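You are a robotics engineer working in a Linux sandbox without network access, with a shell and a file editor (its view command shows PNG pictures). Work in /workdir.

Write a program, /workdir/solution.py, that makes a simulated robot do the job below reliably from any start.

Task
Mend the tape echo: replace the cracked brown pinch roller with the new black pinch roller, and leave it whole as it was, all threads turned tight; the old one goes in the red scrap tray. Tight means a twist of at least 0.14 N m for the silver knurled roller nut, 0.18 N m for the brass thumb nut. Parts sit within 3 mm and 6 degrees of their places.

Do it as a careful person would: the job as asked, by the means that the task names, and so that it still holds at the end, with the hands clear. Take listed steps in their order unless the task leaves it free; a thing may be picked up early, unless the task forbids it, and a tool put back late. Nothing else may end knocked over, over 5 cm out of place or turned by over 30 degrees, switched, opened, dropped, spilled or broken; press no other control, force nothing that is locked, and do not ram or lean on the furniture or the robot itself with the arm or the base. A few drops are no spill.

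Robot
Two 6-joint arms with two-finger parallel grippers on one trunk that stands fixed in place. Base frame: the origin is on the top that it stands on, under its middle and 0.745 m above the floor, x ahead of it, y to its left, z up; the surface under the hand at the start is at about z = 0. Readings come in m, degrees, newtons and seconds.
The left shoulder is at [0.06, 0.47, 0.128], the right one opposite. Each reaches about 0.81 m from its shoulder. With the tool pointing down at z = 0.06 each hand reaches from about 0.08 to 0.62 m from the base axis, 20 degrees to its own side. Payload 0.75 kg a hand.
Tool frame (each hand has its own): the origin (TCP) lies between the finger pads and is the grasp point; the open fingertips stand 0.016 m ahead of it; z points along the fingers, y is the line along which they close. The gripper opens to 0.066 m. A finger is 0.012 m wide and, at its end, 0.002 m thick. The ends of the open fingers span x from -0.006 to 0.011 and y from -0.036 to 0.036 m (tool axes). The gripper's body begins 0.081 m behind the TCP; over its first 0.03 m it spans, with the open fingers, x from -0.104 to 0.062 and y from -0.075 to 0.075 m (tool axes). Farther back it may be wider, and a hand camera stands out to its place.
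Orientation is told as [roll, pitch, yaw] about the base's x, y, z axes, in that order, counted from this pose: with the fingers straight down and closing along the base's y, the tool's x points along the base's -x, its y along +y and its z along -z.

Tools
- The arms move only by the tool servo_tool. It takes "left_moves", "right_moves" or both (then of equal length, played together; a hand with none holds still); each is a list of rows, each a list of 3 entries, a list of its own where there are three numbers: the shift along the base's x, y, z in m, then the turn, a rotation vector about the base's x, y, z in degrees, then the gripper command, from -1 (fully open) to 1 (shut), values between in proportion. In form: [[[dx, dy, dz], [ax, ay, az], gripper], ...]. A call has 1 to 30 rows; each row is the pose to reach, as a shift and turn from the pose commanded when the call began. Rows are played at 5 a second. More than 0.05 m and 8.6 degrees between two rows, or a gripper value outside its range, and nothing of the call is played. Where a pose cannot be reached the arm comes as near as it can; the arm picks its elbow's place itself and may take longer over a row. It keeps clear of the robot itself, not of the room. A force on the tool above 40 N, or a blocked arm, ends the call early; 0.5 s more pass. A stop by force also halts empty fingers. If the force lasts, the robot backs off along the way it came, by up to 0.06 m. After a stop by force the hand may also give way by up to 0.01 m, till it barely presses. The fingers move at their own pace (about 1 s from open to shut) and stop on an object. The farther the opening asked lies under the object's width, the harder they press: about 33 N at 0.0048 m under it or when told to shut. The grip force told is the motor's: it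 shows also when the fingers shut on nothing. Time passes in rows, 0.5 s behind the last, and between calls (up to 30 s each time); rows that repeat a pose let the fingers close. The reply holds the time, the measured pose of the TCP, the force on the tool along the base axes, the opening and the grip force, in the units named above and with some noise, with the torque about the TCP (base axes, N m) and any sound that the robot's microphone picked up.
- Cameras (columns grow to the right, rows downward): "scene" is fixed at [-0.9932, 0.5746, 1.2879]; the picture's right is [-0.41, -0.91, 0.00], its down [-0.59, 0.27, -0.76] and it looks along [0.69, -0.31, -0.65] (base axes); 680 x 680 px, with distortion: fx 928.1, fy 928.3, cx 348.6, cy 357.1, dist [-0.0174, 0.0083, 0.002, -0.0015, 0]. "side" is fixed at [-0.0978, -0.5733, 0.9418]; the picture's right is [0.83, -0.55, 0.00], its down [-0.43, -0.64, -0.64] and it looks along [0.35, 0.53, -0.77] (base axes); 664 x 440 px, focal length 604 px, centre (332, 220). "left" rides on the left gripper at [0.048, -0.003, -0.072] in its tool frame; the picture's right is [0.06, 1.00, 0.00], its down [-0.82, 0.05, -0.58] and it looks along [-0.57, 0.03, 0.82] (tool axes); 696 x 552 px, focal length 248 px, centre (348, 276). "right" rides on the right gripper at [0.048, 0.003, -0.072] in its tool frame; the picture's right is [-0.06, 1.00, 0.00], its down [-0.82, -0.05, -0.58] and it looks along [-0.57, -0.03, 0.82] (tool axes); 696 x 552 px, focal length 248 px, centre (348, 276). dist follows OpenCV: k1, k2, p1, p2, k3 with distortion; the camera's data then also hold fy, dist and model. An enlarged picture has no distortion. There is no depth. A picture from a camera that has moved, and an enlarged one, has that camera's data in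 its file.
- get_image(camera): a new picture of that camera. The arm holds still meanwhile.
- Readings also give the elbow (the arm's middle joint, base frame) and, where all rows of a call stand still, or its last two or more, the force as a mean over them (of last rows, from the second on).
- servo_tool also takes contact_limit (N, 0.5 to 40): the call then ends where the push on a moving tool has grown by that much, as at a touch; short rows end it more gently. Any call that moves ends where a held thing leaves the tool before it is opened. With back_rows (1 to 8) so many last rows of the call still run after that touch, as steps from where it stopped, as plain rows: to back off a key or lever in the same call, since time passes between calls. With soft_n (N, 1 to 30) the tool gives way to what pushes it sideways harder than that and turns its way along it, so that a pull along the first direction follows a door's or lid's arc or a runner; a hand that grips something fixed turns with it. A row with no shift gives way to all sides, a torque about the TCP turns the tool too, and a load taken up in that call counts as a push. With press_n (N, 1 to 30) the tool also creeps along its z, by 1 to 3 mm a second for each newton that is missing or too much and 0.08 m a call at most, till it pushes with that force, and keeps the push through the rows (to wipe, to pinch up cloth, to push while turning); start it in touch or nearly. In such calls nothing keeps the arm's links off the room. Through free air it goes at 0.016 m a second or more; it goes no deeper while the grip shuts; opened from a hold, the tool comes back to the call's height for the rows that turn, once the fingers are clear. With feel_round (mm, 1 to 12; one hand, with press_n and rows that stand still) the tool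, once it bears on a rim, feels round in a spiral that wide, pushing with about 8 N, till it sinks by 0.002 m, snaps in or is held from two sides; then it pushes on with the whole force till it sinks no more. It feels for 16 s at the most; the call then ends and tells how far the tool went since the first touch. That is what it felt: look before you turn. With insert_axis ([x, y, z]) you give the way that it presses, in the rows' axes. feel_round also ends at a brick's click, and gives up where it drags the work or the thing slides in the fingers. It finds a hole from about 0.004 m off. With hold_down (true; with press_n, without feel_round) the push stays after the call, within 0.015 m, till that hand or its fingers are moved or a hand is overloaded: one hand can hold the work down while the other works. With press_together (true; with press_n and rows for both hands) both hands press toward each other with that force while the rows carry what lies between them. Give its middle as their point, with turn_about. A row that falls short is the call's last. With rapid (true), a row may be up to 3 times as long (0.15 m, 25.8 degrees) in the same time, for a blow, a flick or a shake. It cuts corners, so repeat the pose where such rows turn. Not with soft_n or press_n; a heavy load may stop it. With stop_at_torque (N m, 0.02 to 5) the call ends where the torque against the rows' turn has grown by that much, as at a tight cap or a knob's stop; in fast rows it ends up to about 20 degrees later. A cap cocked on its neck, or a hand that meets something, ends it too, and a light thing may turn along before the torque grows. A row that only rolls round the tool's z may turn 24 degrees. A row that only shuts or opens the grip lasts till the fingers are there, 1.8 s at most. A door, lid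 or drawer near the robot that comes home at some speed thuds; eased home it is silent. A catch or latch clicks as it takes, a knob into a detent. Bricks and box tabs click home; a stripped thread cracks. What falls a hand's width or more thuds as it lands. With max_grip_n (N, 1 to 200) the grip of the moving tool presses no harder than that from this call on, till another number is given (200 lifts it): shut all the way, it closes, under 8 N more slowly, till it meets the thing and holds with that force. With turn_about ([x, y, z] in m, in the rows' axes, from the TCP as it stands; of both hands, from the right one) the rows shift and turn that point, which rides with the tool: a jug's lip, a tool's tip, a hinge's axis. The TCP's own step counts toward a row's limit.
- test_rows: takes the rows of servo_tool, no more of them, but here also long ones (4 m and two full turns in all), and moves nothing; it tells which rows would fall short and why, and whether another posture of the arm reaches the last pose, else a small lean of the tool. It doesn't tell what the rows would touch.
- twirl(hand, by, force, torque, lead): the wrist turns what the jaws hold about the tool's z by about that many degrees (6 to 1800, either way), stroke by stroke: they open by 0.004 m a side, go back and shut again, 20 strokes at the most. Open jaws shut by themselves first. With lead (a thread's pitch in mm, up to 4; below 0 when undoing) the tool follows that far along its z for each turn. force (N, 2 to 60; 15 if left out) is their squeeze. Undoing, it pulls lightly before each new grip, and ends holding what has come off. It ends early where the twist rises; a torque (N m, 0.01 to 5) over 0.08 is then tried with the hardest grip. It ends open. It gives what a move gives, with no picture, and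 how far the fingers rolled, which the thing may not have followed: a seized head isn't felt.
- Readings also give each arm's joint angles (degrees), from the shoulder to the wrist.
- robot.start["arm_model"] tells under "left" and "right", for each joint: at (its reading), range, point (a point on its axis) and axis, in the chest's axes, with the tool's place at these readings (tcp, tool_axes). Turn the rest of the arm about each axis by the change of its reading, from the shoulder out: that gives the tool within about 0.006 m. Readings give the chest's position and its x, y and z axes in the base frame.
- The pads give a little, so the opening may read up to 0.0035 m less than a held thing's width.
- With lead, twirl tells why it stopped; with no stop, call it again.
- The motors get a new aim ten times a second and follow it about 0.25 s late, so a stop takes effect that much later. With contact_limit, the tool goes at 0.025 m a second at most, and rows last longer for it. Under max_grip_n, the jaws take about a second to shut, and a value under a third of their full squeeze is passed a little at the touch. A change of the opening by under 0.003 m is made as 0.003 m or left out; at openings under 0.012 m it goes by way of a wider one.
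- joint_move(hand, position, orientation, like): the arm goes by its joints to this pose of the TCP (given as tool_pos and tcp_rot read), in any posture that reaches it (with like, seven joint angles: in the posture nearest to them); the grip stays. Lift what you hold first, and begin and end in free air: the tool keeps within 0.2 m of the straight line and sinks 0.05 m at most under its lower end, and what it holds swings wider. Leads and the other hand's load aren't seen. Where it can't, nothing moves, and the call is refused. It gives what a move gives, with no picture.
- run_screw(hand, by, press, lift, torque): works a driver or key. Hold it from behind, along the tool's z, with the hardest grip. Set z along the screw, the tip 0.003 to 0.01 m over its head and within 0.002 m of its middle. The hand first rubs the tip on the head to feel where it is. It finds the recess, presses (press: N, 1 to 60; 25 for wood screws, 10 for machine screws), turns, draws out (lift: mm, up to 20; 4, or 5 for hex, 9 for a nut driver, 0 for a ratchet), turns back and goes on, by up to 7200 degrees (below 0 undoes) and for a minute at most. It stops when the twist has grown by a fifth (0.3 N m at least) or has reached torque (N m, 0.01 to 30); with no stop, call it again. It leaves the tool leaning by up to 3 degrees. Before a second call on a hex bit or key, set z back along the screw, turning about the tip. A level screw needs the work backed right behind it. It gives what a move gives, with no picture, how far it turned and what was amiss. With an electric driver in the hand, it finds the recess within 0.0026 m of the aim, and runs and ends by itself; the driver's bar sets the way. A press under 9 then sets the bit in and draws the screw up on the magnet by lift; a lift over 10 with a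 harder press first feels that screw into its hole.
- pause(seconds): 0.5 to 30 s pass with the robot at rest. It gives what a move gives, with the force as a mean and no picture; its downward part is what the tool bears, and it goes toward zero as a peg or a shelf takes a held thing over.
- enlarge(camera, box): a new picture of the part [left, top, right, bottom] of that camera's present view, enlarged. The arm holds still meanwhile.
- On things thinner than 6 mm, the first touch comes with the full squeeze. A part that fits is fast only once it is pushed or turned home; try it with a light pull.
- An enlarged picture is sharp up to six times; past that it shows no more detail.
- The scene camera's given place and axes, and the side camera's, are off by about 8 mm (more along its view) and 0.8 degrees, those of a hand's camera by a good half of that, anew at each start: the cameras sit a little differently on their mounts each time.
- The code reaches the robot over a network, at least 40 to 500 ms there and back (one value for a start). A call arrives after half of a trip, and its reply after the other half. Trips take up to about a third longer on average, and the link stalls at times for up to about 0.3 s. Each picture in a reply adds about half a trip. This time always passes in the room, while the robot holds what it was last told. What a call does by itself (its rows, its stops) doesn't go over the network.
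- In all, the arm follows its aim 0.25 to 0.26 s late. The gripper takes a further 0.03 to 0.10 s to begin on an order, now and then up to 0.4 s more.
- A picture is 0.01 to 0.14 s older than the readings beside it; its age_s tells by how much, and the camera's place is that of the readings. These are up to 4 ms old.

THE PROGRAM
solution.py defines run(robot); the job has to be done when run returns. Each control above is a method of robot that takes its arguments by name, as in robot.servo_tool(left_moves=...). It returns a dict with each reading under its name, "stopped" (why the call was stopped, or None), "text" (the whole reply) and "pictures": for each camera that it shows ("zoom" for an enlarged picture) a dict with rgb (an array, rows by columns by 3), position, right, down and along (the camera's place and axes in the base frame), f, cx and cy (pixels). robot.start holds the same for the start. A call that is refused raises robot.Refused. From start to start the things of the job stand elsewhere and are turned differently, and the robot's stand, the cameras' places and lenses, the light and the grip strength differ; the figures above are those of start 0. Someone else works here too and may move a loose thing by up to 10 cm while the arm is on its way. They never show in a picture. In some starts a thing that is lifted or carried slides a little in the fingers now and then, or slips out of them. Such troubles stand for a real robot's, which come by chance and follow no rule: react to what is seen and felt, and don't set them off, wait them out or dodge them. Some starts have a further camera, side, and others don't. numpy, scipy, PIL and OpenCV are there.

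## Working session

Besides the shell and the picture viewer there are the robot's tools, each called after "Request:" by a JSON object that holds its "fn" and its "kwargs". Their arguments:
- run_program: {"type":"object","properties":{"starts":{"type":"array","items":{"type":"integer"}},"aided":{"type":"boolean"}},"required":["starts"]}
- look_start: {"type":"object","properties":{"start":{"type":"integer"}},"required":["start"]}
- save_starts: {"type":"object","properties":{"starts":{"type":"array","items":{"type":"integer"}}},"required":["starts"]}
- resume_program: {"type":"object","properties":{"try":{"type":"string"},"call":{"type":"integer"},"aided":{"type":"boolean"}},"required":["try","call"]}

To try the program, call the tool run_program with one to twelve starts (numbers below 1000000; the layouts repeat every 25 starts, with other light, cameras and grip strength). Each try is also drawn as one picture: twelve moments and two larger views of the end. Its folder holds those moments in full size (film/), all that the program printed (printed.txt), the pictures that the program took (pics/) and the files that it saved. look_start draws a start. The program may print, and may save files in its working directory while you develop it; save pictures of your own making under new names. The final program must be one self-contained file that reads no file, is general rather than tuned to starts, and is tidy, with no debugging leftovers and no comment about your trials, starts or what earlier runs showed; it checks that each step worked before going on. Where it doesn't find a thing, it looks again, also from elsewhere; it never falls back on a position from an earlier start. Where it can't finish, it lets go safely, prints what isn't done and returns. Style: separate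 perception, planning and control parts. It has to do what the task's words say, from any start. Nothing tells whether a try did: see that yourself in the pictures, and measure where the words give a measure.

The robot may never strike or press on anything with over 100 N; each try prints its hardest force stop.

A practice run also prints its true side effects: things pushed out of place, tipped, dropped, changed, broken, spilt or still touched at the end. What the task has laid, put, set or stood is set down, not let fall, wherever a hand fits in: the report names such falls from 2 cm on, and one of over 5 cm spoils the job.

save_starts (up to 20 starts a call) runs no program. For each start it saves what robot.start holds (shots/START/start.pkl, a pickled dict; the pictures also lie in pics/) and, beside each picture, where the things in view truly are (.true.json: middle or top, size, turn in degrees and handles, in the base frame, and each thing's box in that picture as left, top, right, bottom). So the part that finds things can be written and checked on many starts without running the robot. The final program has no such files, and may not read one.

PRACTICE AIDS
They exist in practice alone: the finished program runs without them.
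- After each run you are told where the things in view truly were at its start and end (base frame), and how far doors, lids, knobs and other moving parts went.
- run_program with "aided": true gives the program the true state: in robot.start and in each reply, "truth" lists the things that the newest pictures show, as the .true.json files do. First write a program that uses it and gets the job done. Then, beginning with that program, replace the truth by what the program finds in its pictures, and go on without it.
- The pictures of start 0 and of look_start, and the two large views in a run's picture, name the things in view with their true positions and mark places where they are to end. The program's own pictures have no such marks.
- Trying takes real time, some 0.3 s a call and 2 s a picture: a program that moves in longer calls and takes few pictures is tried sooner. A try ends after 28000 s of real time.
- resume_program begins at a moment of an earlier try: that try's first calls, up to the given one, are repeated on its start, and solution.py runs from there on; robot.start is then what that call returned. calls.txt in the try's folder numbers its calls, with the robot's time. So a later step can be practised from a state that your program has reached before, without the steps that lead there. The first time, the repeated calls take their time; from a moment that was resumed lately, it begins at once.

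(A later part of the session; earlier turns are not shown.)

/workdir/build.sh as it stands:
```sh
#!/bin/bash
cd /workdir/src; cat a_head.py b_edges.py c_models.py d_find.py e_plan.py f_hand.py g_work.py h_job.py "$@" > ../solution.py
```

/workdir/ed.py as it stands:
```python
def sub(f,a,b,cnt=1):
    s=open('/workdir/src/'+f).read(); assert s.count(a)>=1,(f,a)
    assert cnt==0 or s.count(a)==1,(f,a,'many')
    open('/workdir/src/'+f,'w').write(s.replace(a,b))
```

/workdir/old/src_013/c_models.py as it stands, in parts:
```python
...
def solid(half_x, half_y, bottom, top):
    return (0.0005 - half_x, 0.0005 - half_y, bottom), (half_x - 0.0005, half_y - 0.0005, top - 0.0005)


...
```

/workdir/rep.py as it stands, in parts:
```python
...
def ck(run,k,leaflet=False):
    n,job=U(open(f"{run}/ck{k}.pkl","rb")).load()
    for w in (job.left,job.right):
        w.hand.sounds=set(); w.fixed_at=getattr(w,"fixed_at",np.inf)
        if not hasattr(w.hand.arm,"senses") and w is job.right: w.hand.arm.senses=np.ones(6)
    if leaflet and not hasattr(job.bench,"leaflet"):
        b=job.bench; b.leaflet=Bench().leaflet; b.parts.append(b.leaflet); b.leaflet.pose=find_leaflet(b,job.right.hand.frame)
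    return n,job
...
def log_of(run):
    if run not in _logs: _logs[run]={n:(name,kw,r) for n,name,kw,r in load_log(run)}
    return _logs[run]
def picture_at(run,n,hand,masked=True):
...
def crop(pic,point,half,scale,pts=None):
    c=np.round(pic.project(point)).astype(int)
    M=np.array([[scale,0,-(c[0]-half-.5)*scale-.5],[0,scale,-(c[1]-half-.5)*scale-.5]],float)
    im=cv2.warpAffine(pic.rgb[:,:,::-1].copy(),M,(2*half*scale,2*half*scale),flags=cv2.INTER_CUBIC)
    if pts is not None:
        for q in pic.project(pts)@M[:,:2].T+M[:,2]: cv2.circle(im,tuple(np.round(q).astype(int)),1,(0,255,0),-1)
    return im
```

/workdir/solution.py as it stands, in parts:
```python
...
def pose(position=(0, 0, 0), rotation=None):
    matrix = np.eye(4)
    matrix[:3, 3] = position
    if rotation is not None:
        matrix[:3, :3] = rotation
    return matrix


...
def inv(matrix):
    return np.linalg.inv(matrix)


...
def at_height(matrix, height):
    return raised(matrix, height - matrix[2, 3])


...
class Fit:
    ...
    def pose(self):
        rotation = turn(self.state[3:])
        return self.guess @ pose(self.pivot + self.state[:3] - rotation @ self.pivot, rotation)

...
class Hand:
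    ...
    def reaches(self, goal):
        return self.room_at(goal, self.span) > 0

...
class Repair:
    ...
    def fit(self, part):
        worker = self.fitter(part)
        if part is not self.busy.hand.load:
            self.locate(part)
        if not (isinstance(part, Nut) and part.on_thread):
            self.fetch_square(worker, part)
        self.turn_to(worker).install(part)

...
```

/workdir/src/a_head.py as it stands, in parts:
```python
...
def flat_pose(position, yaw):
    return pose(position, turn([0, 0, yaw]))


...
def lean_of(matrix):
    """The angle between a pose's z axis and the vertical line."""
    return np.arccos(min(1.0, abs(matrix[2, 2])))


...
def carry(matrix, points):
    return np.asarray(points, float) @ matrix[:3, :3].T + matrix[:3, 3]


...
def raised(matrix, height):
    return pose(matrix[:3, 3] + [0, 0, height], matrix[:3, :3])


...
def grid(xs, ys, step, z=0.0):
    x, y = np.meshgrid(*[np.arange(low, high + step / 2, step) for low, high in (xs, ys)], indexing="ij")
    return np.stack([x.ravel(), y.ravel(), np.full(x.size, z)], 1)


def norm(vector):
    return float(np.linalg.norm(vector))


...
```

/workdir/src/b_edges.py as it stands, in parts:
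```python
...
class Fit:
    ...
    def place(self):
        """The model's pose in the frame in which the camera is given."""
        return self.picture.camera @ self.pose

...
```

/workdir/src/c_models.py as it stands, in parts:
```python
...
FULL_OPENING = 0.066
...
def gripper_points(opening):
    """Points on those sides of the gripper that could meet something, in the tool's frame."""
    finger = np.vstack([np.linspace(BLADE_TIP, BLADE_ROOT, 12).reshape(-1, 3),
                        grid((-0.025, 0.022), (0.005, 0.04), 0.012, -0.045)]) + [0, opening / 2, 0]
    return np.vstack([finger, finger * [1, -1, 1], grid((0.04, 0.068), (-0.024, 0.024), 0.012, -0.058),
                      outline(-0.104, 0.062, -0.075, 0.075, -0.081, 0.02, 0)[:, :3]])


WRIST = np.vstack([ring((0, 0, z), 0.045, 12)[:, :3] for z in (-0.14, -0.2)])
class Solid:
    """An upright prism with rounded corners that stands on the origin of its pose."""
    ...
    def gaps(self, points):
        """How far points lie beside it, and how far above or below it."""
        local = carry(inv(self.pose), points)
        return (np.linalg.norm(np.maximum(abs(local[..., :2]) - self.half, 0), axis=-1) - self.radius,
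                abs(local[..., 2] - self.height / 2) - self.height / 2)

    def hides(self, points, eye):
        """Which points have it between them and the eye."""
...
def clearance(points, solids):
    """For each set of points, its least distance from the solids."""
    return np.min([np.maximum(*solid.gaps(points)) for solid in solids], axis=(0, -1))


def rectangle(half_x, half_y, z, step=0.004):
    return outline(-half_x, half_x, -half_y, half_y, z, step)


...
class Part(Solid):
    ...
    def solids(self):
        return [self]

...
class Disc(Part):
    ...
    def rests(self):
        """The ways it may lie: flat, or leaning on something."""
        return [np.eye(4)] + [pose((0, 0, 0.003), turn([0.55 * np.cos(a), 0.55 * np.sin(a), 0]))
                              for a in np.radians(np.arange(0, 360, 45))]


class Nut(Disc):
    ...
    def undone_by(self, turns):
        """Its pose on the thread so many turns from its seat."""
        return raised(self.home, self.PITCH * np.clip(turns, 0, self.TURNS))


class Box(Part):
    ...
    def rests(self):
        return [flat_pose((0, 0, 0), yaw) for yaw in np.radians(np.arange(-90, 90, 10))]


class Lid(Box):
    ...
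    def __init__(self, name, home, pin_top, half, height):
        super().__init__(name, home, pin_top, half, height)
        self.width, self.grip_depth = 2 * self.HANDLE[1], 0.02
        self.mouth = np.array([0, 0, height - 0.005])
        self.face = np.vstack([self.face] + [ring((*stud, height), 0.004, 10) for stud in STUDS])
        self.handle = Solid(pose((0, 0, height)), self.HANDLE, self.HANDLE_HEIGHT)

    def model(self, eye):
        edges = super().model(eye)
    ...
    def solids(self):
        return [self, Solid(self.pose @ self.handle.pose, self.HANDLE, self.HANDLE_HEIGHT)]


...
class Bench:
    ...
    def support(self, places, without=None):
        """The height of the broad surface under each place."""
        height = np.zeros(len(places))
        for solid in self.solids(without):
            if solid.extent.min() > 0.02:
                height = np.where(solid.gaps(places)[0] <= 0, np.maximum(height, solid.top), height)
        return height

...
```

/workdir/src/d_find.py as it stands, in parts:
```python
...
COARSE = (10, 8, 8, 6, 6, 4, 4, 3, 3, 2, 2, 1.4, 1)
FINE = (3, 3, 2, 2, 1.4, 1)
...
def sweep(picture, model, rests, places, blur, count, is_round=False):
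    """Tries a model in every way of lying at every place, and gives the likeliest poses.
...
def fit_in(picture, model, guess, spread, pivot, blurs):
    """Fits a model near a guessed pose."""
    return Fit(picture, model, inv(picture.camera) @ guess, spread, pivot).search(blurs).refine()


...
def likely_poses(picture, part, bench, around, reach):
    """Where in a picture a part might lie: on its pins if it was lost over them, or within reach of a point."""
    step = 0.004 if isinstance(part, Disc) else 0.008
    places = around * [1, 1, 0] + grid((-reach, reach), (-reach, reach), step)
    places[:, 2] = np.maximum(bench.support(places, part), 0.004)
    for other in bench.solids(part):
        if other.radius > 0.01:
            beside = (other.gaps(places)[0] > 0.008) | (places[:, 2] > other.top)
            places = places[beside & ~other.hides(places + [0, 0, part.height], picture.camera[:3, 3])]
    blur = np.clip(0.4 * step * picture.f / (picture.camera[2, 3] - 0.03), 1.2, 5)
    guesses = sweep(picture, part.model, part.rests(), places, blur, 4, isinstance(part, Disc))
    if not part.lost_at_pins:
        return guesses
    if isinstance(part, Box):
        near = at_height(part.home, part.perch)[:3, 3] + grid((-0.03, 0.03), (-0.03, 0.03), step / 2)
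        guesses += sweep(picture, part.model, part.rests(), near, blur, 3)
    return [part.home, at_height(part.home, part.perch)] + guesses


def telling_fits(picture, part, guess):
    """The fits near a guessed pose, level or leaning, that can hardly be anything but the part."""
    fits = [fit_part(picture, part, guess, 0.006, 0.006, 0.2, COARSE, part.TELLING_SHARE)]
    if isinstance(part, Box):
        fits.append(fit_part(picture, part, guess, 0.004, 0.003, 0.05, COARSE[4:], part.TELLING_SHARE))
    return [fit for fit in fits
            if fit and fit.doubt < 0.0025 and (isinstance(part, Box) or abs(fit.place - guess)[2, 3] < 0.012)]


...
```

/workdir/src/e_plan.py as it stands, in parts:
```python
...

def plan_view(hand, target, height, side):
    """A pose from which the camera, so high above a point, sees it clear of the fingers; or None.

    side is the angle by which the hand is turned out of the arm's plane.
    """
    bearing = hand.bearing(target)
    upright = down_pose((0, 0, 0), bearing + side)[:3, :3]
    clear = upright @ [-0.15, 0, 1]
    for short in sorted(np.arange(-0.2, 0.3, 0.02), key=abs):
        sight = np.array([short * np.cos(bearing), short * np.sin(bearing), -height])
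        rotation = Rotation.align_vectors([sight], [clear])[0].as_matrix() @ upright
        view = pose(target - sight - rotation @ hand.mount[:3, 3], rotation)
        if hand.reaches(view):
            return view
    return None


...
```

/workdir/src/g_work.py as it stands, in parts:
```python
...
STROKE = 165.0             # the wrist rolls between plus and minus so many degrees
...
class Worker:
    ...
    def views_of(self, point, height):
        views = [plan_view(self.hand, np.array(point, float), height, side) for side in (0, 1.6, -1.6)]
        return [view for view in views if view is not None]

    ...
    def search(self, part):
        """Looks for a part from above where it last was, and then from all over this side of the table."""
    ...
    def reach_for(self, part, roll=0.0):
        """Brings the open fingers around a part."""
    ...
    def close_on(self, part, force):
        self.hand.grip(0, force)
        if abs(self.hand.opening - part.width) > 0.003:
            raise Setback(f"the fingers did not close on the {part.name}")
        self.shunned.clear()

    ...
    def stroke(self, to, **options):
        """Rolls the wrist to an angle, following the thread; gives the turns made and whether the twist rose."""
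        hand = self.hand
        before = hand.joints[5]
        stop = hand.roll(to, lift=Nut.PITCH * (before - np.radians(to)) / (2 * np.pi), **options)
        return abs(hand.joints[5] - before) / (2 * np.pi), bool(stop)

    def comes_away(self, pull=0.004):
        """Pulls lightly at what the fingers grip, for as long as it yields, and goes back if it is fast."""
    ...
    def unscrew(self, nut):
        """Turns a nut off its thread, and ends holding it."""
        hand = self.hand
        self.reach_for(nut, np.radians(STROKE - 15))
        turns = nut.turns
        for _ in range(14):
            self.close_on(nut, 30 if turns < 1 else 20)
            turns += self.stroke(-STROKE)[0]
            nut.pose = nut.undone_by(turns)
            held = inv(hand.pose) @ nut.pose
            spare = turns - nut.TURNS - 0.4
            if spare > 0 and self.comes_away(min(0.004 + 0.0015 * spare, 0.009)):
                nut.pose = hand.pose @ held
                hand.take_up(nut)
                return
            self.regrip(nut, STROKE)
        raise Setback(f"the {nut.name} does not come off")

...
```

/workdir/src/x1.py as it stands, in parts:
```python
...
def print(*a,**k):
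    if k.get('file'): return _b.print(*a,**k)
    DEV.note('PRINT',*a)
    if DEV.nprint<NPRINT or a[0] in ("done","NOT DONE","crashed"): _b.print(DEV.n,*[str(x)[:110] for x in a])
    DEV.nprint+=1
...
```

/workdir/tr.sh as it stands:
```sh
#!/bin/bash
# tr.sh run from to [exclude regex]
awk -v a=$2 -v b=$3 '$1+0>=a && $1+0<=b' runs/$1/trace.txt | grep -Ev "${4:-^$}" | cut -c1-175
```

```bash
cd /workdir && cat > t99.py <<'EOF'
from rep import *
import re,glob
run='runs/037_start128'
print(open(run+'/trace.txt').read().count('\n'))
EOF
./tr.sh 037_start128 185 240 'settle|nudge|move' | head -60; ls runs/037_start128 | head -30
```

```text
185 438s   fit_in deck [0.2 0.2 -0.1 0.1 0.1 -0.1] m189 s0.90 d0.2
185 438s   fit_in lid [-0.0 0.1 -0.0 -0.1 -0.1 0.0] m117 s0.94 d0.2
185 438s   _note lid (0.0 0.0 70.0 y-0 l0.0)
192 452s   advance 5 of 26.0 left 0.1 r (5.7 -0.5 143.5 y-0 l20.1) F[2, 2, 0] Mz0.05 w65.8 g0
193 454s  grip r (5.7 -0.5 143.5 y-0 l20.1) F[1, 0, 1] Mz0.05 w55.4 g33
193 454s  >put (133.4 -368.9 0.0 y-45 l0.0)
194 458s   DROP lid (0.1 -0.4 136.0 y-0 l0.2)
195 460s  PRINT Setback: the lid slipped out of the fingers
196 461s  grip r (5.7 -0.7 212.1 y-0 l19.9) F[1, 1, -1] Mz0.03 w14.0 g0
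197 464s  >search lid
199 469s   travel 2 (11.7 32.2 223.1 y73 l8.5) miss 1.5
200 469s   fit_in deck [3.5 -4.6 8.3 0.0 -0.2 -0.0] m154 s0.48 d0.6
200 469s   fit_in deck [27.7 -7.9 11.9 0.1 6.0 0.0] m148 s0.42 d0.5
200 469s   fit_in lid [0.7 8.4 -0.7 0.0 -0.3 -0.1] m99 s0.83 d0.4
200 469s   fit_in lid [0.7 8.3 -0.7 0.0 -0.2 -0.0] m99 s0.83 d0.4
200 469s   fit_in lid [0.7 8.4 -18.2 0.0 -0.3 -0.1] m99 s0.83 d0.4
200 469s   fit_in lid [-2.8 2.1 -6.5 -0.7 -0.6 -0.2] m76 s0.75 d0.6
200 469s   fit_in lid [-32.3 30.3 25.1 -22.1 -19.3 -11.8] m80 s0.89 d0.8
200 469s   fit_in lid [1.1 -1.9 -2.3 0.5 2.9 0.3] m87 s0.50 d0.7
200 469s   fit_in lid [-18.1 3.4 15.6 -19.9 -17.2 -2.8] m88 s0.70 d0.5
200 469s   fit_in lid [-5.4 3.4 7.6 -9.1 -5.0 -2.3] m85 s0.50 d0.6
200 469s   fit_in lid [-1.1 -20.1 1.8 7.4 -15.4 -1.2] m58 s0.42 d0.6
200 469s   fit_in lid [2.0 -2.3 -1.1 -1.3 -3.0 -0.2] m45 s0.34 d1.0
200 469s   fit_in lid [-15.1 -0.1 3.6 -20.8 -24.5 -1.5] m80 s0.62 d0.6
200 469s   fit_in lid [-14.8 2.4 3.3 -4.7 -9.2 -1.0] m65 s0.37 d0.9
200 469s   fit_in lid [6.7 10.3 -18.2 0.0 -0.3 -0.1] m99 s0.83 d0.4
200 469s   fit_in lid [6.8 1.5 -18.2 0.1 -0.1 -0.0] m104 s0.98 d0.3
200 469s   fit_in lid [-3.0 -5.3 7.9 8.6 7.1 -4.1] m55 s0.47 d0.5
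200 469s   fit_in lid [-8.4 0.3 4.5 0.5 -0.0 0.0] m52 s0.44 d0.5
200 469s   fit_in lid [6.7 -13.6 -18.2 -0.0 -0.3 -0.1] m100 s0.83 d0.4
200 469s   fit_in lid [6.7 -13.6 -18.2 -0.0 -0.3 -0.1] m99 s0.83 d0.4
200 469s   _note lid (133.6 -70.6 36.1 y-6 l29.3)
200 469s  >reach_for lid
201 483s   travel 1 (113.1 -28.3 149.4 y-6 l19.5) miss 1.1
202 483s   fit_in deck [-0.2 0.5 4.2 0.5 0.3 -0.0] m83 s0.85 d1.6
202 483s   fit_in lid [-1.3 1.8 2.3 -0.4 0.4 0.4] m63 s0.49 d0.4
202 483s   fit_in lid [-3.5 3.3 9.4 8.9 0.6 3.5] m77 s0.60 d0.4
202 483s   _note lid (127.2 -56.2 39.4 y1 l23.3)
204 488s   travel 2 (107.3 -30.5 157.6 y1 l12.4) miss 1.5
205 488s   fit_in deck [0.1 -2.2 1.2 -0.1 0.0 0.1] m112 s0.92 d1.1
205 488s   fit_in lid [0.8 1.0 3.3 -1.1 -0.7 -0.0] m79 s0.62 d0.4
205 488s   _note lid (127.4 -55.5 42.9 y0 l24.5)
207 491s   fit_in deck [-0.4 2.3 -1.2 0.1 -0.0 -0.0] m99 s0.89 d1.2
207 491s   fit_in lid [-3.7 2.3 -1.8 1.6 3.8 -0.5] m81 s0.64 d0.3
207 491s   _note lid (121.2 -52.8 38.1 y0 l20.5)
210 495s   fit_in deck [0.4 0.3 0.1 0.0 -0.0 0.0] m71 s0.79 d1.2
210 495s   fit_in lid [-0.1 0.7 1.0 0.5 -2.0 0.3] m79 s0.64 d0.3
210 495s   _note lid (122.6 -51.4 39.3 y1 l21.9)
217 509s   advance 4 of 25.6 left 0.6 r (104.1 -37.6 109.9 y1 l11.6) F[2, 1, 1] Mz-0.03 w65.5 g0
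218 511s  grip r (104.6 -37.0 109.7 y1 l11.4) F[2, 2, 1] Mz-0.03 w0.0 g26
218 511s  PRINT Setback: the fingers did not close on the lid
219 512s  grip r (104.0 -36.8 109.6 y1 l11.4) F[0, 0, -1] Mz-0.02 w14.0 g0
220 514s  >reach_for lid
222 517s   travel 2 (104.9 -27.5 158.3 y1 l11.5) miss 0.5
223 517s   fit_in deck [-0.0 -1.7 1.5 -0.1 0.1 0.0] m89 s0.76 d1.0
223 517s   fit_in lid [3.7 3.3 0.5 -2.4 -0.7 0.2] m76 s0.60 d0.4
223 517s   fit_in lid [1.9 -0.0 -0.2 -0.2 -5.1 -0.6] m80 s0.62 d0.4
223 517s   _note lid (129.1 -51.1 41.5 y0 l26.4)
225 521s   fit_in deck [-0.7 1.0 -2.2 -0.0 0.0 0.1] m99 s0.89 d1.2
225 521s   fit_in lid [-8.4 1.8 -0.6 -0.0 3.4 0.1] m67 s0.53 d0.4
calls.txt
ck1.pkl
ck2.pkl
ck3.pkl
ck4.pkl
ck5.pkl
film
film.png
log.pkl
pics
printed.txt
solution.py
trace.txt
```

```bash
cd /workdir && cat > t99.py <<'EOF'
from rep import *
ims=[]
for run,k,n in (('runs/037_start128',5,200),('runs/037_start128',5,185),('runs/036_start107',5,None),('runs/036_start119',5,None)):
    _,job=ck(run,k); lid=job.bench.lid
    if n is None:
        for l in open(run+'/trace.txt'):
            if '_note lid' in l: n=int(l.split()[0]); break
    pic=picture_at(run,n,job.right.hand)
    f=max((fit_in(pic,lid.model,lid.home,[.005,.005,.004,.04,.04,.04],(0,0,lid.height),b) for b in (COARSE[4:],COARSE)),key=lambda f:f.share)
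    print(n,f.share)
    pts=carry(f.place,rectangle(*lid.HANDLE,lid.height+lid.HANDLE_HEIGHT,0.008)[:,:3])
    ims.append(crop(pic,carry(f.place,(0,0,lid.height)),130,2,pts))
cv2.imwrite('v.png',np.vstack([np.hstack(ims[:2]),np.hstack(ims[2:])]))
EOF
python3 t99.py
```

```text
200 0.8319327731092437
185 0.944
181 0.9769230769230769
176 0.9770992366412213
```

View /workdir/v.png

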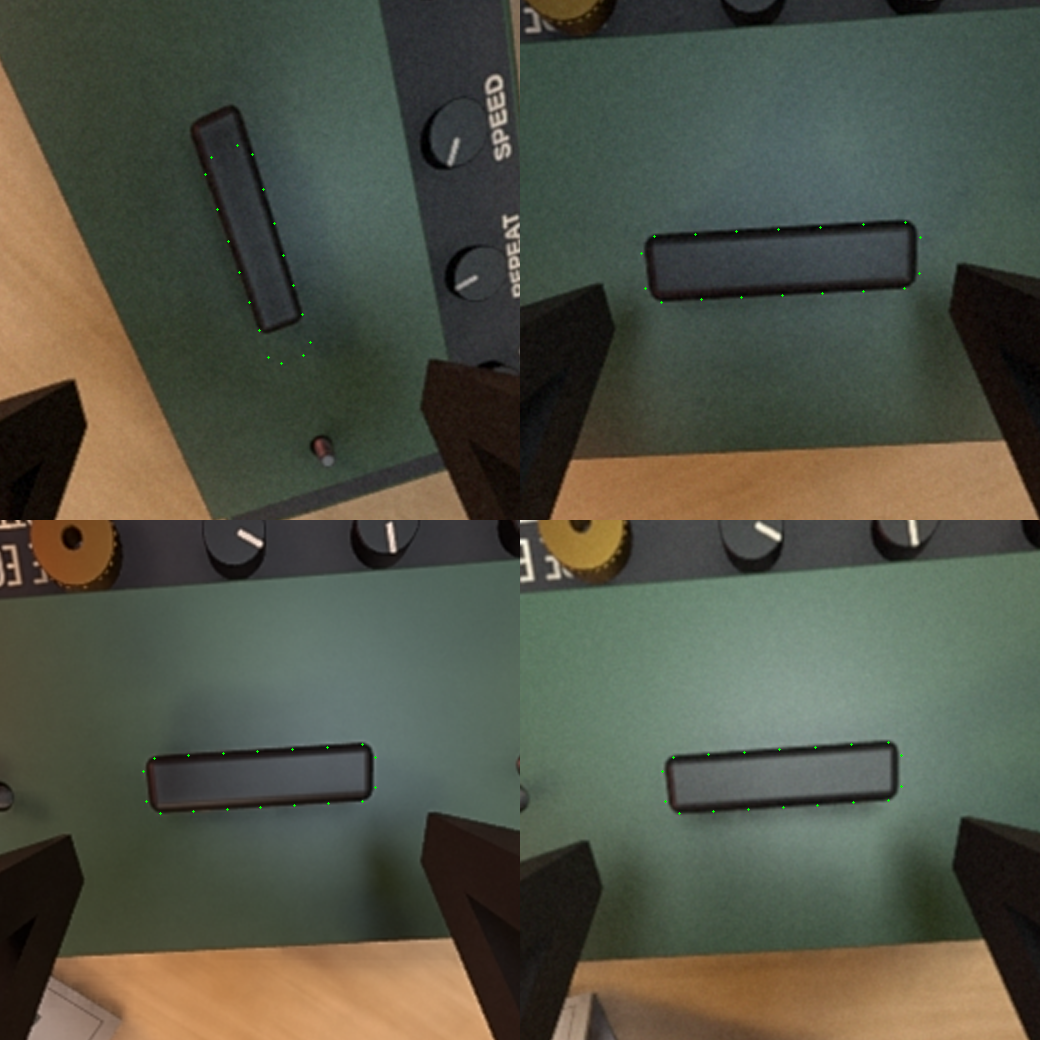

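```bash
cd /workdir && cat > t99.py <<'EOF'
from rep import *
import re,glob
def hshare(pic,lid,place):
    rim=rectangle(*lid.HANDLE,lid.height+lid.HANDLE_HEIGHT,0.003)
    f=fit_in(pic,lambda eye:rim,place,[.001,.001,.001,1e-4,1e-4,1e-4],(0,0,0),FINE[2:])
    return round(f.share,2),f.matched,round(norm(f.state[:3])*1e3,1)
for run,k,ns in (('runs/037_start128',5,(200,)),('runs/036_start118',5,(176,178,181,183,185,187,189,405,431))):
    _,job=ck(run,k); b=job.bench; h=job.right.hand
    b.lid.pose=None; b.lid.last_pose=raised(b.lid.home,0.09)
    for n in ns:
        pic=picture_at(run,n,h)
        gs=likely_poses(pic,b.lid,b,h.position,0.3)
        near=b.lid.home[:3,3]+grid((-0.03,0.03),(-0.03,0.03),0.004)
        gs+=sweep(pic,b.lid.model,b.lid.rests(),near,3,2)
        fits=[f for g in gs for f in telling_fits(pic,b.lid,g)]
        fits.sort(key=lambda f:-f.share)
        print(n,[(np.round(f.place[:3,3]*1e3).astype(int).tolist(),round(f.share,2),hshare(pic,b.lid,f.place)) for f in fits[:9]])
EOF
time python3 t99.py
cat > t100.py <<'EOF'
from rep import *
import re,glob
def hshare(pic,lid,place):
    rim=rectangle(*lid.HANDLE,lid.height+lid.HANDLE_HEIGHT,0.003)
    f=fit_in(pic,lambda eye:rim,place,[.001,.001,.001,1e-4,1e-4,1e-4],(0,0,0),FINE[2:])
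    return round(f.share,2),round(norm(f.state[:3])*1e3,1)
for run in sorted(glob.glob('runs/03[56]_*')):
    tr=open(run+'/trace.txt').read().splitlines(); k=0; got=[]
    for l in tr:
        m=re.search(r'CHECKPOINT (\d+)',l)
        if m: k=int(m[1])
        m=re.match(r'(\d+) \d+s +_note lid \((\S+) (\S+) (\S+) y(\S+) l(\S+)\)',l)
        if m and float(m[6])<3: got.append((k,int(m[1]),flat_pose(np.array([float(m[i]) for i in (2,3,4)])/1e3,np.radians(float(m[5])))))
    row=[]
    for k,n,T in got[:6]:
        _,job=ck(run,k); lid=job.bench.lid
        pic=picture_at(run,n,job.right.hand)
        f=fit_in(pic,lid.model,T,[.005,.005,.004,.04,.04,.04],(0,0,lid.height),COARSE[4:])
        if f.share>.8: row.append(hshare(pic,lid,f.place))
    log_of.__globals__["_logs"].clear()
    print(run[5:],row)
EOF
time python3 t100.py
```

```text
200 [([1, 8, 68], 0.83, (0.73, 32, 1.5)), ([1, 8, 68], 0.83, (0.73, 32, 1.3)), ([1, 8, 68], 0.83, (0.73, 32, 1.3)), ([1, 8, 68], 0.83, (0.8, 35, 1.3)), ([1, 8, 68], 0.83, (0.73, 32, 1.3)), ([1, 8, 68], 0.83, (0.73, 32, 1.4)), ([1, 8, 68], 0.83, (0.73, 32, 1.4)), ([1, 8, 68], 0.82, (0.73, 32, 1.4))]
176 [([-2, 0, 69], 0.95, (0.77, 34, 0.7)), ([-2, 0, 69], 0.95, (0.75, 33, 0.7))]
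178 [([-2, 0, 69], 0.96, (0.91, 40, 0.8)), ([-2, 0, 69], 0.96, (0.91, 40, 0.8)), ([-2, 0, 69], 0.96, (0.89, 39, 0.8)), ([-2, 0, 69], 0.96, (0.91, 40, 0.8)), ([-2, 0, 69], 0.96, (0.91, 40, 0.8)), ([-2, 0, 69], 0.96, (0.91, 40, 0.8)), ([-7, -3, 70], 0.88, (0.55, 24, 3.2))]
181 [([-1, 0, 69], 0.99, (0.91, 40, 1.1)), ([-1, 0, 69], 0.99, (0.91, 40, 1.1)), ([-1, 0, 69], 0.99, (0.91, 40, 1.2)), ([-1, 0, 69], 0.99, (0.91, 40, 1.1)), ([-1, 0, 69], 0.99, (0.91, 40, 1.1)), ([-1, 0, 69], 0.99, (0.91, 40, 1.1)), ([-13, 16, 110], 0.95, (0.26, 10, 0.3)), ([7, -7, 75], 0.84, (0.39, 17, 3.4))]
183 [([-1, 0, 70], 0.98, (0.91, 40, 0.8)), ([-1, 0, 70], 0.98, (0.93, 41, 0.8)), ([-1, 0, 70], 0.98, (0.91, 40, 0.8)), ([-1, 0, 70], 0.98, (0.91, 40, 0.8)), ([-1, 0, 70], 0.98, (0.91, 40, 0.8))]
185 [([-2, 0, 69], 0.98, (0.0, 0, 0.0)), ([-2, 0, 69], 0.98, (0.0, 0, 0.0)), ([-2, 0, 69], 0.98, (0.0, 0, 0.0)), ([-2, 0, 69], 0.98, (0.0, 0, 0.0)), ([-2, 0, 69], 0.98, (0.0, 0, 0.0)), ([-6, -2, 82], 0.9, (0.0, 0, 0.2))]
187 [([-2, -1, 69], 0.87, (0.64, 28, 0.9))]
189 [([23, -20, 100], 0.83, (0.52, 14, 0.6)), ([16, 1, 94], 0.82, (0.71, 10, 2.1))]
405 [([1, 0, 72], 0.85, (0.91, 40, 3.1)), ([1, 0, 72], 0.84, (0.91, 40, 3.1)), ([1, 0, 72], 0.84, (0.91, 40, 3.2))]
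431 [([14, 1, 91], 0.84, (0.57, 8, 1.2))]
035_start76 [(0.98, 1.2), (0.93, 1.1), (0.95, 0.8), (0.91, 1.7), (0.98, 0.9)]
035_start77 [(0.95, 1.1), (0.91, 2.5), (0.91, 1.3), (0.91, 1.5), (0.93, 2.5), (0.91, 1.5)]
035_start78 [(0.93, 1.4), (0.93, 1.5), (0.93, 1.5), (0.93, 1.3), (0.5, 0.7), (0.91, 1.4)]
035_start79 [(0.91, 1.5), (0.5, 3.0), (0.91, 1.5), (0.89, 1.4), (0.48, 0.8), (0.91, 1.4)]
035_start80 [(0.91, 1.6), (0.86, 2.2), (0.91, 1.5), (0.91, 1.5), (0.91, 2.3), (0.93, 1.2)]
035_start84 [(0.91, 1.6), (0.86, 2.3), (0.93, 1.2), (0.91, 1.5), (0.86, 2.6), (0.93, 1.1)]
035_start85 [(0.95, 0.9), (0.86, 2.2), (0.91, 0.8), (0.77, 1.0), (0.84, 0.6), (0.91, 1.4)]
035_start87 [(0.95, 1.2), (0.93, 2.7), (0.91, 1.3), (0.95, 0.7), (0.86, 1.6), (0.93, 1.3)]
035_start88 [(0.93, 1.2), (0.89, 2.8), (0.93, 0.8), (1.0, 0.7), (0.89, 2.0), (0.95, 1.2)]
035_start89 [(0.59, 1.9), (0.75, 2.3), (0.84, 1.3), (0.93, 1.3), (0.82, 2.4), (0.59, 1.8)]
035_start91 [(0.91, 1.5), (0.86, 2.2), (0.95, 1.9), (0.91, 1.6), (0.86, 2.1), (0.91, 1.6)]
035_start93 [(0.91, 1.4), (0.89, 2.5), (0.64, 1.9), (0.59, 2.0), (0.59, 2.3), (1.0, 0.9)]
036_start100 [(0.93, 1.4), (0.86, 2.2), (0.91, 1.4), (0.91, 1.5), (0.91, 1.5), (0.91, 1.4)]
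036_start103 [(0.91, 1.3), (0.91, 2.5), (0.91, 1.3), (0.93, 1.7), (0.95, 1.3), (0.93, 1.1)]
036_start106 [(0.93, 1.4), (0.86, 2.2), (0.93, 1.5), (0.93, 1.9), (0.89, 1.6), (0.91, 1.5)]
036_start107 [(0.91, 1.6), (0.8, 2.4), (0.91, 1.7), (0.91, 1.6), (0.75, 2.1), (0.95, 1.2)]
036_start108 [(0.95, 1.1), (0.86, 2.3), (0.95, 0.9), (0.89, 1.1), (0.89, 1.2), (0.95, 0.9)]
036_start110 [(0.91, 1.4), (0.86, 1.6), (0.91, 1.5), (0.89, 1.6), (0.91, 1.6), (0.91, 1.6)]
036_start111 [(0.91, 1.4), (1.0, 2.4), (0.91, 1.3), (0.91, 1.3), (0.86, 1.9), (0.91, 1.3)]
036_start113 [(0.93, 1.3), (0.89, 2.6), (0.59, 1.8), (0.61, 2.0), (0.59, 2.1), (0.91, 1.3)]
036_start115 [(0.91, 1.7), (0.89, 2.1), (0.91, 1.5), (0.91, 1.7), (0.89, 1.3), (0.61, 0.5)]
036_start117 [(0.57, 1.1), (0.89, 2.3), (0.89, 1.6), (0.91, 1.7), (0.91, 1.5), (0.61, 0.8)]
036_start118 [(0.89, 1.5), (0.86, 2.2)]
036_start119 [(0.93, 1.4), (0.86, 1.9), (0.93, 1.4), (0.93, 1.8), (0.93, 1.6), (0.91, 1.6)]
real	1m5.942s
user	1m4.040s
sys	0m2.684s

real	0m43.763s
user	0m42.006s
sys	0m2.127s
```

```bash
cd /workdir && for f in src/[a-h]_*.py; do cmp -s $f old/src_037/$(basename $f) || echo "differs: $f"; done; cat > t101.py <<'EOF'
from rep import *
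run='runs/037_start128'
_,job=ck(run,5); b=job.bench; h=job.right.hand; lid=b.lid
def hshare(pic,lid,place):
    rim=rectangle(*lid.HANDLE,lid.height+lid.HANDLE_HEIGHT,0.003)
    f=fit_in(pic,lambda eye:rim,place,[.001,.001,.001,1e-4,1e-4,1e-4],(0,0,0),FINE[2:])
    return round(f.share,2),f.matched,round(norm(f.state[:3])*1e3,1)
pic=picture_at(run,200,h)
lid.pose=None; lid.last_pose=raised(lid.home,0.07)
for g in likely_poses(pic,lid,b,h.position,0.3):
    for sp,bl in ((.006,COARSE),(.012,COARSE)):
        f=fit_in(pic,lid.model,g,[sp,sp,sp,.2,.2,.2],(0,0,lid.height),bl)
        if f.share>.68: print(np.round(f.place[:3,3]*1e3),round(np.degrees(lean_of(f.place))),round(f.share,2),hshare(pic,lid,f.place))
EOF
python3 t101.py; ./tr.sh 037_start126 0 400 'settle|nudge|move|fit_in|travel' | grep -n -B14 -A6 -m1 'force' | cut -c1-170
```

```text
[ 1.  8. 68.] 0 0.83 (0.73, 32, 1.3)
[ 1.  8. 68.] 0 0.83 (0.73, 32, 1.4)
[ 1.  8. 68.] 0 0.83 (0.8, 35, 1.3)
[ 1.  8. 68.] 0 0.83 (0.73, 32, 1.4)
[142. -34.  21.] 33 0.68 (0.25, 11, 1.6)
[133. -36.  24.] 26 0.71 (0.34, 15, 1.5)
[131. -49.  29.] 26 0.75 (0.27, 12, 1.5)
[ 1.  8. 68.] 0 0.83 (0.73, 32, 1.3)
[ 1.  8. 68.] 0 0.83 (0.73, 32, 1.4)
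238-341 716s   stroke 0.913 False
239-342 717s   comes_away True r (0.1 -24.2 126.8 y-151 l0.3) F[-2, -2, -3] Mz-0.01 w23.2 g18
240-342 717s  >put (40.0 -75.0 70.0 y-0 l0.0)
241-344 721s   DROP silver roller nut (2.6 -29.6 153.0 y-17 l0.2)
242-345 723s  PRINT Setback: the silver roller nut slipped out of the fingers
243-346 724s  grip r (3.0 -30.3 171.2 y-168 l0.2) F[3, 5, 2] Mz0.01 w13.9 g0
244-347 726s  >search silver roller nut
245-352 735s   _note silver roller nut (0.0 -23.9 102.0 y-0 l0.0)
246-352 735s  >unscrew silver roller nut
247-352 735s   >reach_for silver roller nut
248-355 744s    _note silver roller nut (-0.2 -24.5 102.9 y-0 l0.0)
249-358 749s    _note silver roller nut (0.1 -24.2 104.4 y-0 l0.0)
250-360 753s    advance 2 of 14.4 left 0.2 r (0.8 -23.7 122.7 y-110 l1.1) F[0, -1, -1] Mz0.01 w36.8 g0
251-364 760s   grip r (-0.6 -24.9 122.9 y-110 l0.6) F[0, -1, 0] Mz0.01 w23.8 g19
252:365 762s   <servo_tool> STOP stopped in row 7 (right hand): the force on the tool passed its limit at 40 N (the readings are from after the stop); the commanded pose 
253-365 762s  PRINT Setback: stopped in row 7 (right hand): the force on the tool passed its limit at 40 N (the readings are from after the stop); the commanded pose is n
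254-366 763s  grip r (-12.5 -23.2 122.7 y-3 l1.3) F[-1, -1, 0] Mz0.01 w15.9 g0
255-367 765s  >unscrew silver roller nut
256-367 765s   >reach_for silver roller nut
257-370 771s    _note silver roller nut (-0.0 -24.1 104.2 y-0 l0.0)
258-372 774s    _note silver roller nut (-0.1 -24.3 104.3 y-0 l0.0)
```

```bash
cd /workdir && python3 - <<'EOF'
from ed import sub
# A: the lid's handle as a check, and a sweep at the seat's height too
sub('c_models.py','''        self.handle = Solid(pose((0, 0, height)), self.HANDLE, self.HANDLE_HEIGHT)
''','''        self.handle = Solid(pose((0, 0, height)), self.HANDLE, self.HANDLE_HEIGHT)
        self.handle_rim = rectangle(*self.HANDLE, height + self.HANDLE_HEIGHT, 0.003)
''')
sub('d_find.py','''    places[:, 2] = np.maximum(bench.support(places, part), 0.004)
    for other in bench.solids(part):
        if other.radius > 0.01:
            beside = (other.gaps(places)[0] > 0.008) | (places[:, 2] > other.top)
            places = places[beside & ~other.hides(places + [0, 0, part.height], picture.camera[:3, 3])]
    blur = np.clip(0.4 * step * picture.f / (picture.camera[2, 3] - 0.03), 1.2, 5)
''','''    if bench.leaflet.pose is not None:
        places = places[~np.any([solid.hides(places, eye) for solid in bench.leaflet.solids()], axis=0)]
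    places[:, 2] = np.maximum(bench.support(places, part), 0.004)
    for other in bench.solids(part):
        if other.radius > 0.01:
            beside = (other.gaps(places)[0] > 0.008) | (places[:, 2] > other.top)
            places = places[beside & ~other.hides(places + [0, 0, part.height], eye)]
    blur = np.clip(0.4 * step * picture.f / (eye[2] - 0.03), 1.2, 5)
''')
sub('d_find.py','''    step = 0.004 if isinstance(part, Disc) else 0.008
''','''    eye, step = picture.camera[:3, 3], 0.004 if isinstance(part, Disc) else 0.008
''')
sub('d_find.py','''    if isinstance(part, Box):
        near = at_height(part.home, part.perch)[:3, 3] + grid((-0.03, 0.03), (-0.03, 0.03), step / 2)
        guesses += sweep(picture, part.model, part.rests(), near, blur, 3)
    return [part.home, at_height(part.home, part.perch)] + guesses
''','''    at_pins = [part.home, at_height(part.home, part.perch)]
    for place in at_pins if isinstance(part, Box) else []:
        near = place[:3, 3] + grid((-0.03, 0.03), (-0.03, 0.03), step / 2)
        guesses += sweep(picture, part.model, part.rests(), near, blur, 3)
    return at_pins + guesses


def shows_handle(picture, lid, place):
    """Whether the lid's handle is seen where it would be with the lid at a pose."""
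    return fit_in(picture, lambda eye: lid.handle_rim, place, [0.001] * 3 + [1e-4] * 3, (0, 0, 0), FINE[2:]).share > 0.45
''')
sub('d_find.py','''    return [fit for fit in fits
            if fit and fit.doubt < 0.0025 and (isinstance(part, Box) or abs(fit.place - guess)[2, 3] < 0.012)]
''','''    fits = [fit for fit in fits if fit and fit.doubt < 0.0025]
    if isinstance(part, Lid):
        return [fit for fit in fits if shows_handle(picture, part, fit.place)]
    return [fit for fit in fits if isinstance(part, Box) or abs(fit.place - guess)[2, 3] < 0.012]
''')
sub('d_find.py','''    return fit_in(picture, lambda eye: lid.handle_rim, place, [0.001] * 3 + [1e-4] * 3, (0, 0, 0), FINE[2:]).share > 0.45
''','''    fit = fit_in(picture, lambda eye: lid.handle_rim, place, [0.001] * 3 + [1e-4] * 3, (0, 0, 0), FINE[2:])
    return fit.share > 0.45
''')
# C: views keep clear of what stands on the table
sub('e_plan.py','def plan_view(hand, target, height, side):','def plan_view(hand, target, height, side, bench):')
sub('e_plan.py','''    clear = upright @ [-0.15, 0, 1]
''','''    clear = upright @ [-0.15, 0, 1]
    gripper = np.vstack([gripper_points(FULL_OPENING), WRIST])
''')
sub('e_plan.py','''        if hand.reaches(view):
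            return view
''','''        if hand.reaches(view) and clearance(carry(view, gripper), bench.solids()) > 0.015:
            return view
''')
sub('g_work.py','''height, side) for side in (0, 1.6, -1.6)]''','''height, side, self.bench) for side in (0, 1.6, -1.6)]''')
# B: a nut found high on its pin is pulled at before it is turned
sub('g_work.py','''        """Turns a nut off its thread, and ends holding it."""
        hand = self.hand
        self.reach_for(nut, np.radians(STROKE - 15))
        turns = nut.turns
        for _ in range(14):
            self.close_on(nut, 30 if turns < 1 else 20)
            turns += self.stroke(-STROKE)[0]
            nut.pose = nut.undone_by(turns)
            held = inv(hand.pose) @ nut.pose
            spare = turns - nut.TURNS - 0.4
            if spare > 0 and self.comes_away(min(0.004 + 0.0015 * spare, 0.009)):
''','''        """Turns a nut off its thread, and ends holding it.

        One that is found high on its pin may only be lying there, so that is pulled at before it is turned.
        """
        hand = self.hand
        self.reach_for(nut, np.radians(STROKE - 15))
        turns, found_high = nut.turns, nut.turns > nut.TURNS / 2
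        for strokes in range(14):
            self.close_on(nut, 30 if turns < 1 else 20)
            if strokes or not found_high:
                turns += self.stroke(-STROKE)[0]
                nut.pose = nut.undone_by(turns)
            held = inv(hand.pose) @ nut.pose
            spare = turns - nut.TURNS - 0.4
            if (found_high or spare > 0) and self.comes_away(np.clip(0.004 + 0.0015 * spare, 0.004, 0.009)):
''')
EOF
cat src/dev.py src/res.py src/x1.py; grep -n 'CHECKPOINT' runs/037_start126/trace.txt runs/037_start128/trace.txt runs/037_start137/trace.txt runs/036_start118/trace.txt| cut -c1-100; ./build.sh; awk 'length>120' solution.py
```

```text
import pickle as _pickle, functools as _ft, traceback as _tb
class Logged:
    def __init__(self, robot, n=0):
        self._r = robot; self.start = robot.start; self.Refused = robot.Refused
        self._f = open('log.pkl','wb'); self.n = n; self.truth = {}; self.depth=0
        self._t = open('trace.txt','w'); self.clock = 0; self.npic=0
        self._dump('start', {}, robot.start)
        globals()['DEV'] = self
    def _dump(self, name, kw, r):
        rr = {k:v for k,v in r.items() if k!='pictures'}
        rr['pictures'] = {c:{a:b for a,b in p.items() if a!='rgb'} for c,p in r.get('pictures',{}).items()}
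        _pickle.dump((self.n,name,kw,rr), self._f); self._f.flush()
        self.clock = r.get('clock', self.clock)
        self.truth = r.get('truth') or self.truth
    def note(self, *a):
        a=['['+' '.join('%.1f'%v for v in np.ravel(x))+']' if isinstance(x,(np.ndarray,list)) else ('%.3g'%x if isinstance(x,float) else x) for x in a]
        print(self.n,'%.0fs'%self.clock,' '*self.depth,*a,file=self._t,flush=True)
    def __getattr__(self, name):
        def call(**kw):
            self.n += 1
            r = getattr(self._r,name)(**kw)
            self._dump(name,kw,r)
            extra=[l for l in r['text'].split('\n') if l and not l.startswith(('left_','right_','clock','chest','left joints','right joints','taken')) and 'of its own' not in l and 'stops so far' not in l and not r.get('pictures')]
            if r['stopped'] or extra: self.note('<'+name+'>', 'STOP '+str(r['stopped']) if r['stopped'] else '', ' | '.join(x for x in extra if x!=r['stopped'] and str(r['stopped']) not in x)[:300])
            return r
        return call
def mm(tw): return np.r_[tw[:3]*1000,np.degrees(tw[3:])]
def _pp(T): return 'None' if T is None else '(%.1f %.1f %.1f y%.0f l%.1f)'%(*(T[:3,3]*1000),np.degrees(yaw_of(T)),np.degrees(lean_of(T)))
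def _hs(h): r=h.reply; d=h.side; return '%s %s F%s Mz%.2f w%.1f g%.0f'%(d[0],_pp(h.pose),np.round(r[d+'_ft_force']).astype(int).tolist(),r[d+'_moment'][2],1000*r[d+'_gripper_width'],r[d+'_grasp_force'])
def _wrap(owner,name,after=None,before=None):
    f=getattr(owner,name) if owner else globals()[name]
    @_ft.wraps(f)
    def g(*a,**k):
        if before: DEV.note('>'+name,before(*a,**k)); DEV.depth+=1
        n0=DEV.n
        try: r=f(*a,**k)
        finally:
            if before: DEV.depth-=1
        if after:
            t=after(r,DEV.n-n0,*a,**k)
            if t: DEV.note(name,*t)
        return r
    if owner: setattr(owner,name,g)
    else: globals()[name]=g
_wrap(None,'fit_in',lambda f,n,p,model,*a:(getattr(getattr(model,'__self__',0),'name','deck'),mm(f.state),'m%d s%.2f d%.1f'%(f.matched,f.share,f.doubt*1000)))
_wrap(Hand,'nudge',lambda r,n,h,g,*a,**k: VERBOSE and (mm(h.error(g)),_hs(h)))
_wrap(Hand,'settle',lambda r,n,h,g,*a,**k: n and (n,mm(h.error(g))))
_wrap(Hand,'advance',lambda r,n,h,s,*a,**k:(n,'of %.1f left %.1f'%(norm(s)*1e3,r*1e3),_hs(h)))
_wrap(Hand,'roll',lambda r,n,h,*a,**k:('q6 %.1f lead %.1f'%(np.degrees(h.joints[5]),np.degrees(h.lead[5])),_hs(h)))
_wrap(Hand,'grip',lambda r,n,h,*a,**k:(_hs(h),))
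_wrap(Worker,'travel',lambda r,n,w,g:(n,_pp(g),'miss %.1f'%(1e3*w.hand.miss(g))))
_wrap(Worker,'see_load',lambda r,n,w,p:('held',_pp(w.hand.held)))
_wrap(Worker,'_note',lambda r,n,w,p,T:(p.name,_pp(p.pose)))
_wrap(Worker,'calibrate',lambda r,n,w,v:(np.degrees(w.hand.offsets),mm(twist(w.hand.mount,w.hand.told_mount)),_pp(inv(w.hand.frame))))
_wrap(None,'find_fingers',lambda f,n,*a:('s%.2f'%f.share,))
_wrap(None,'find_leaflet',lambda T,n,*a:(_pp(T),))
_wrap(Worker,'find_mount',lambda r,n,w:(mm(twist(w.hand.mount,w.hand.told_mount)),))
_wrap(Worker,'comes_away',lambda r,n,w,*a:(r,_hs(w.hand)))
_wrap(Worker,'sight_pin',lambda r,n,w,p,*a:(r,))
_wrap(Worker,'_adopt_landmark',lambda r,n,w,s,t:((s-t)*1e3,))
_wrap(None,'find_play',lambda T,n,*a:(_pp(T),))
_wrap(Hand,'press_till',lambda r,n,h,*a,**k:(r,n,_hs(h)))
_wrap(Worker,'stroke',lambda r,n,w,*a,**k:(r[0],r[1]))
_wrap(Worker,'line_up',lambda r,n,w,*a,**k:(n,'load',_pp(w.hand.pose@w.hand.held)))
_wrap(Worker,'lower_to',lambda r,n,w,h,*a,**k:('%.1f: load'%(h*1e3),_pp(w.hand.pose@w.hand.held)))
for _n in ('reach_for','search','unscrew','screw_down','tighten','start_thread'): _wrap(Worker,_n,None,lambda w,p,*a:p.name)
_wrap(Worker,'slip_on',None,lambda w,h:'')
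_wrap(Hand,'bear_down',lambda r,n,h,*a,**k:(_hs(h),))
for _n in ('put',): _wrap(Worker,_n,None,lambda w,p,*a:_pp(p))
class _P(_pickle.Pickler):
    def persistent_id(s,o):
        if isinstance(o,Logged): return 'robot'
        if o is DEV.Refused: return 'Setback'
        if isinstance(o,type) and globals().get(o.__name__) is o and o.__module__==__name__: return o.__name__
class _U(_pickle.Unpickler):
    def persistent_load(s,i): return DEV if i=='robot' else globals()[i]
def checkpoint(job,k):
    job.right.hand.grip((1-job.right.hand.command)/2*FULL_OPENING)
    _P(open('ck%d.pkl'%k,'wb')).dump((DEV.n,job)); DEV.note('CHECKPOINT',k)
def restore(robot,path):
    Logged(robot); n,job=_U(open(path,'rb')).load(); DEV.n=n
    for w in (job.right,job.left):
        h=w.hand
        if not hasattr(h.arm,'senses'):
            a=h.arm; s=a.senses=np.array([-1,1,1,-1,1,-1]) if h.side=='left' else np.ones(6)
            a.axes=a.axes*s[:,None]; a.rest=a.rest*s; a.limits=np.sort(a.limits*s[:,None],1); h.offsets=h.offsets*s; h.friction.state[:,0]*=s
        h.sounds=getattr(h,'sounds',set()); w.fixed_at=getattr(w,'fixed_at',np.inf); h._take(robot.start)
    for a,b in zip(job.bench.parts,Bench().parts): a.__class__=b.__class__; a.__dict__.update({k:v for k,v in b.__dict__.items() if k not in ('pose','last_pose')})
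    if not hasattr(job.bench,'leaflet'): job.bench.leaflet=Bench().leaflet; job.bench.parts.append(job.bench.leaflet); job.bench.leaflet.pose=find_leaflet(job.bench,job.right.hand.frame)
    job.setbacks=(Setback,robot.Refused); job.busy=getattr(job,'busy',job.right)
    return job
RESUME=None
VERBOSE=True
LAST=None
NPRINT=14

import builtins as _b
def print(*a,**k):
    if k.get('file'): return _b.print(*a,**k)
    DEV.note('PRINT',*a)
    if DEV.nprint<NPRINT or a[0] in ("done","NOT DONE","crashed"): _b.print(DEV.n,*[str(x)[:110] for x in a])
    DEV.nprint+=1
def run(robot):
    first=0; last=LAST
    if RESUME and robot.start['clock']>0: 
        at=RESUME[min(RESUME,key=lambda c:abs(c-robot.start['clock']))]
        job=restore(robot,'/workdir/runs/%s/ck%d.pkl'%at[:2]); first=at[1]; last=at[2]
    else: job=Repair(Logged(robot))
    DEV.nprint=0
    for k,(name,step) in list(enumerate(job.steps()))[first:last]:
        DEV.note('=====',k,name)
        try: ok=job.attempt(job.regain_deck,step)
        except Exception as e:
            DEV.note(_tb.format_exc()); print('crashed',name,repr(e)[:200]); return
        if not ok:
            print('NOT DONE',name); job.give_up(); return
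        checkpoint(job,k+1)
    print('done')
runs/037_start126/trace.txt:20:20 46s  CHECKPOINT 1
runs/037_start126/trace.txt:28:29 65s  CHECKPOINT 2
runs/037_start126/trace.txt:54:44 115s  CHECKPOINT 3
runs/037_start126/trace.txt:149:106 250s  CHECKPOINT 4
runs/037_start126/trace.txt:274:194 421s  CHECKPOINT 5
runs/037_start126/trace.txt:349:242 511s  CHECKPOINT 6
runs/037_start126/trace.txt:426:288 598s  CHECKPOINT 7
runs/037_start126/trace.txt:617:427 876s  CHECKPOINT 8
runs/037_start126/trace.txt:681:468 943s  CHECKPOINT 9
runs/037_start126/trace.txt:745:519 1052s  CHECKPOINT 10
runs/037_start126/trace.txt:801:560 1122s  CHECKPOINT 11
runs/037_start126/trace.txt:853:589 1172s  CHECKPOINT 12
runs/037_start126/trace.txt:1017:705 1376s  CHECKPOINT 13
runs/037_start126/trace.txt:1244:854 1621s  CHECKPOINT 14
runs/037_start126/trace.txt:1429:952 1825s  CHECKPOINT 15
runs/037_start126/trace.txt:1579:1052 2007s  CHECKPOINT 16
runs/037_start126/trace.txt:1731:1154 2199s  CHECKPOINT 17
runs/037_start126/trace.txt:1735:1157 2205s  CHECKPOINT 18
runs/037_start128/trace.txt:20:20 51s  CHECKPOINT 1
runs/037_start128/trace.txt:28:29 71s  CHECKPOINT 2
runs/037_start128/trace.txt:54:44 125s  CHECKPOINT 3
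runs/037_start128/trace.txt:149:107 270s  CHECKPOINT 4
runs/037_start128/trace.txt:255:180 430s  CHECKPOINT 5
runs/037_start137/trace.txt:20:20 45s  CHECKPOINT 1
runs/037_start137/trace.txt:36:37 70s  CHECKPOINT 2
runs/037_start137/trace.txt:62:52 120s  CHECKPOINT 3
runs/037_start137/trace.txt:150:111 245s  CHECKPOINT 4
runs/037_start137/trace.txt:234:168 363s  CHECKPOINT 5
runs/037_start137/trace.txt:306:216 458s  CHECKPOINT 6
runs/037_start137/trace.txt:377:261 537s  CHECKPOINT 7
runs/037_start137/trace.txt:465:321 664s  CHECKPOINT 8
runs/037_start137/trace.txt:502:344 700s  CHECKPOINT 9
runs/037_start137/trace.txt:583:408 807s  CHECKPOINT 10
runs/036_start118/trace.txt:20:20 43s  CHECKPOINT 1
runs/036_start118/trace.txt:28:29 60s  CHECKPOINT 2
runs/036_start118/trace.txt:46:40 94s  CHECKPOINT 3
runs/036_start118/trace.txt:135:97 211s  CHECKPOINT 4
runs/036_start118/trace.txt:222:156 328s  CHECKPOINT 5
```

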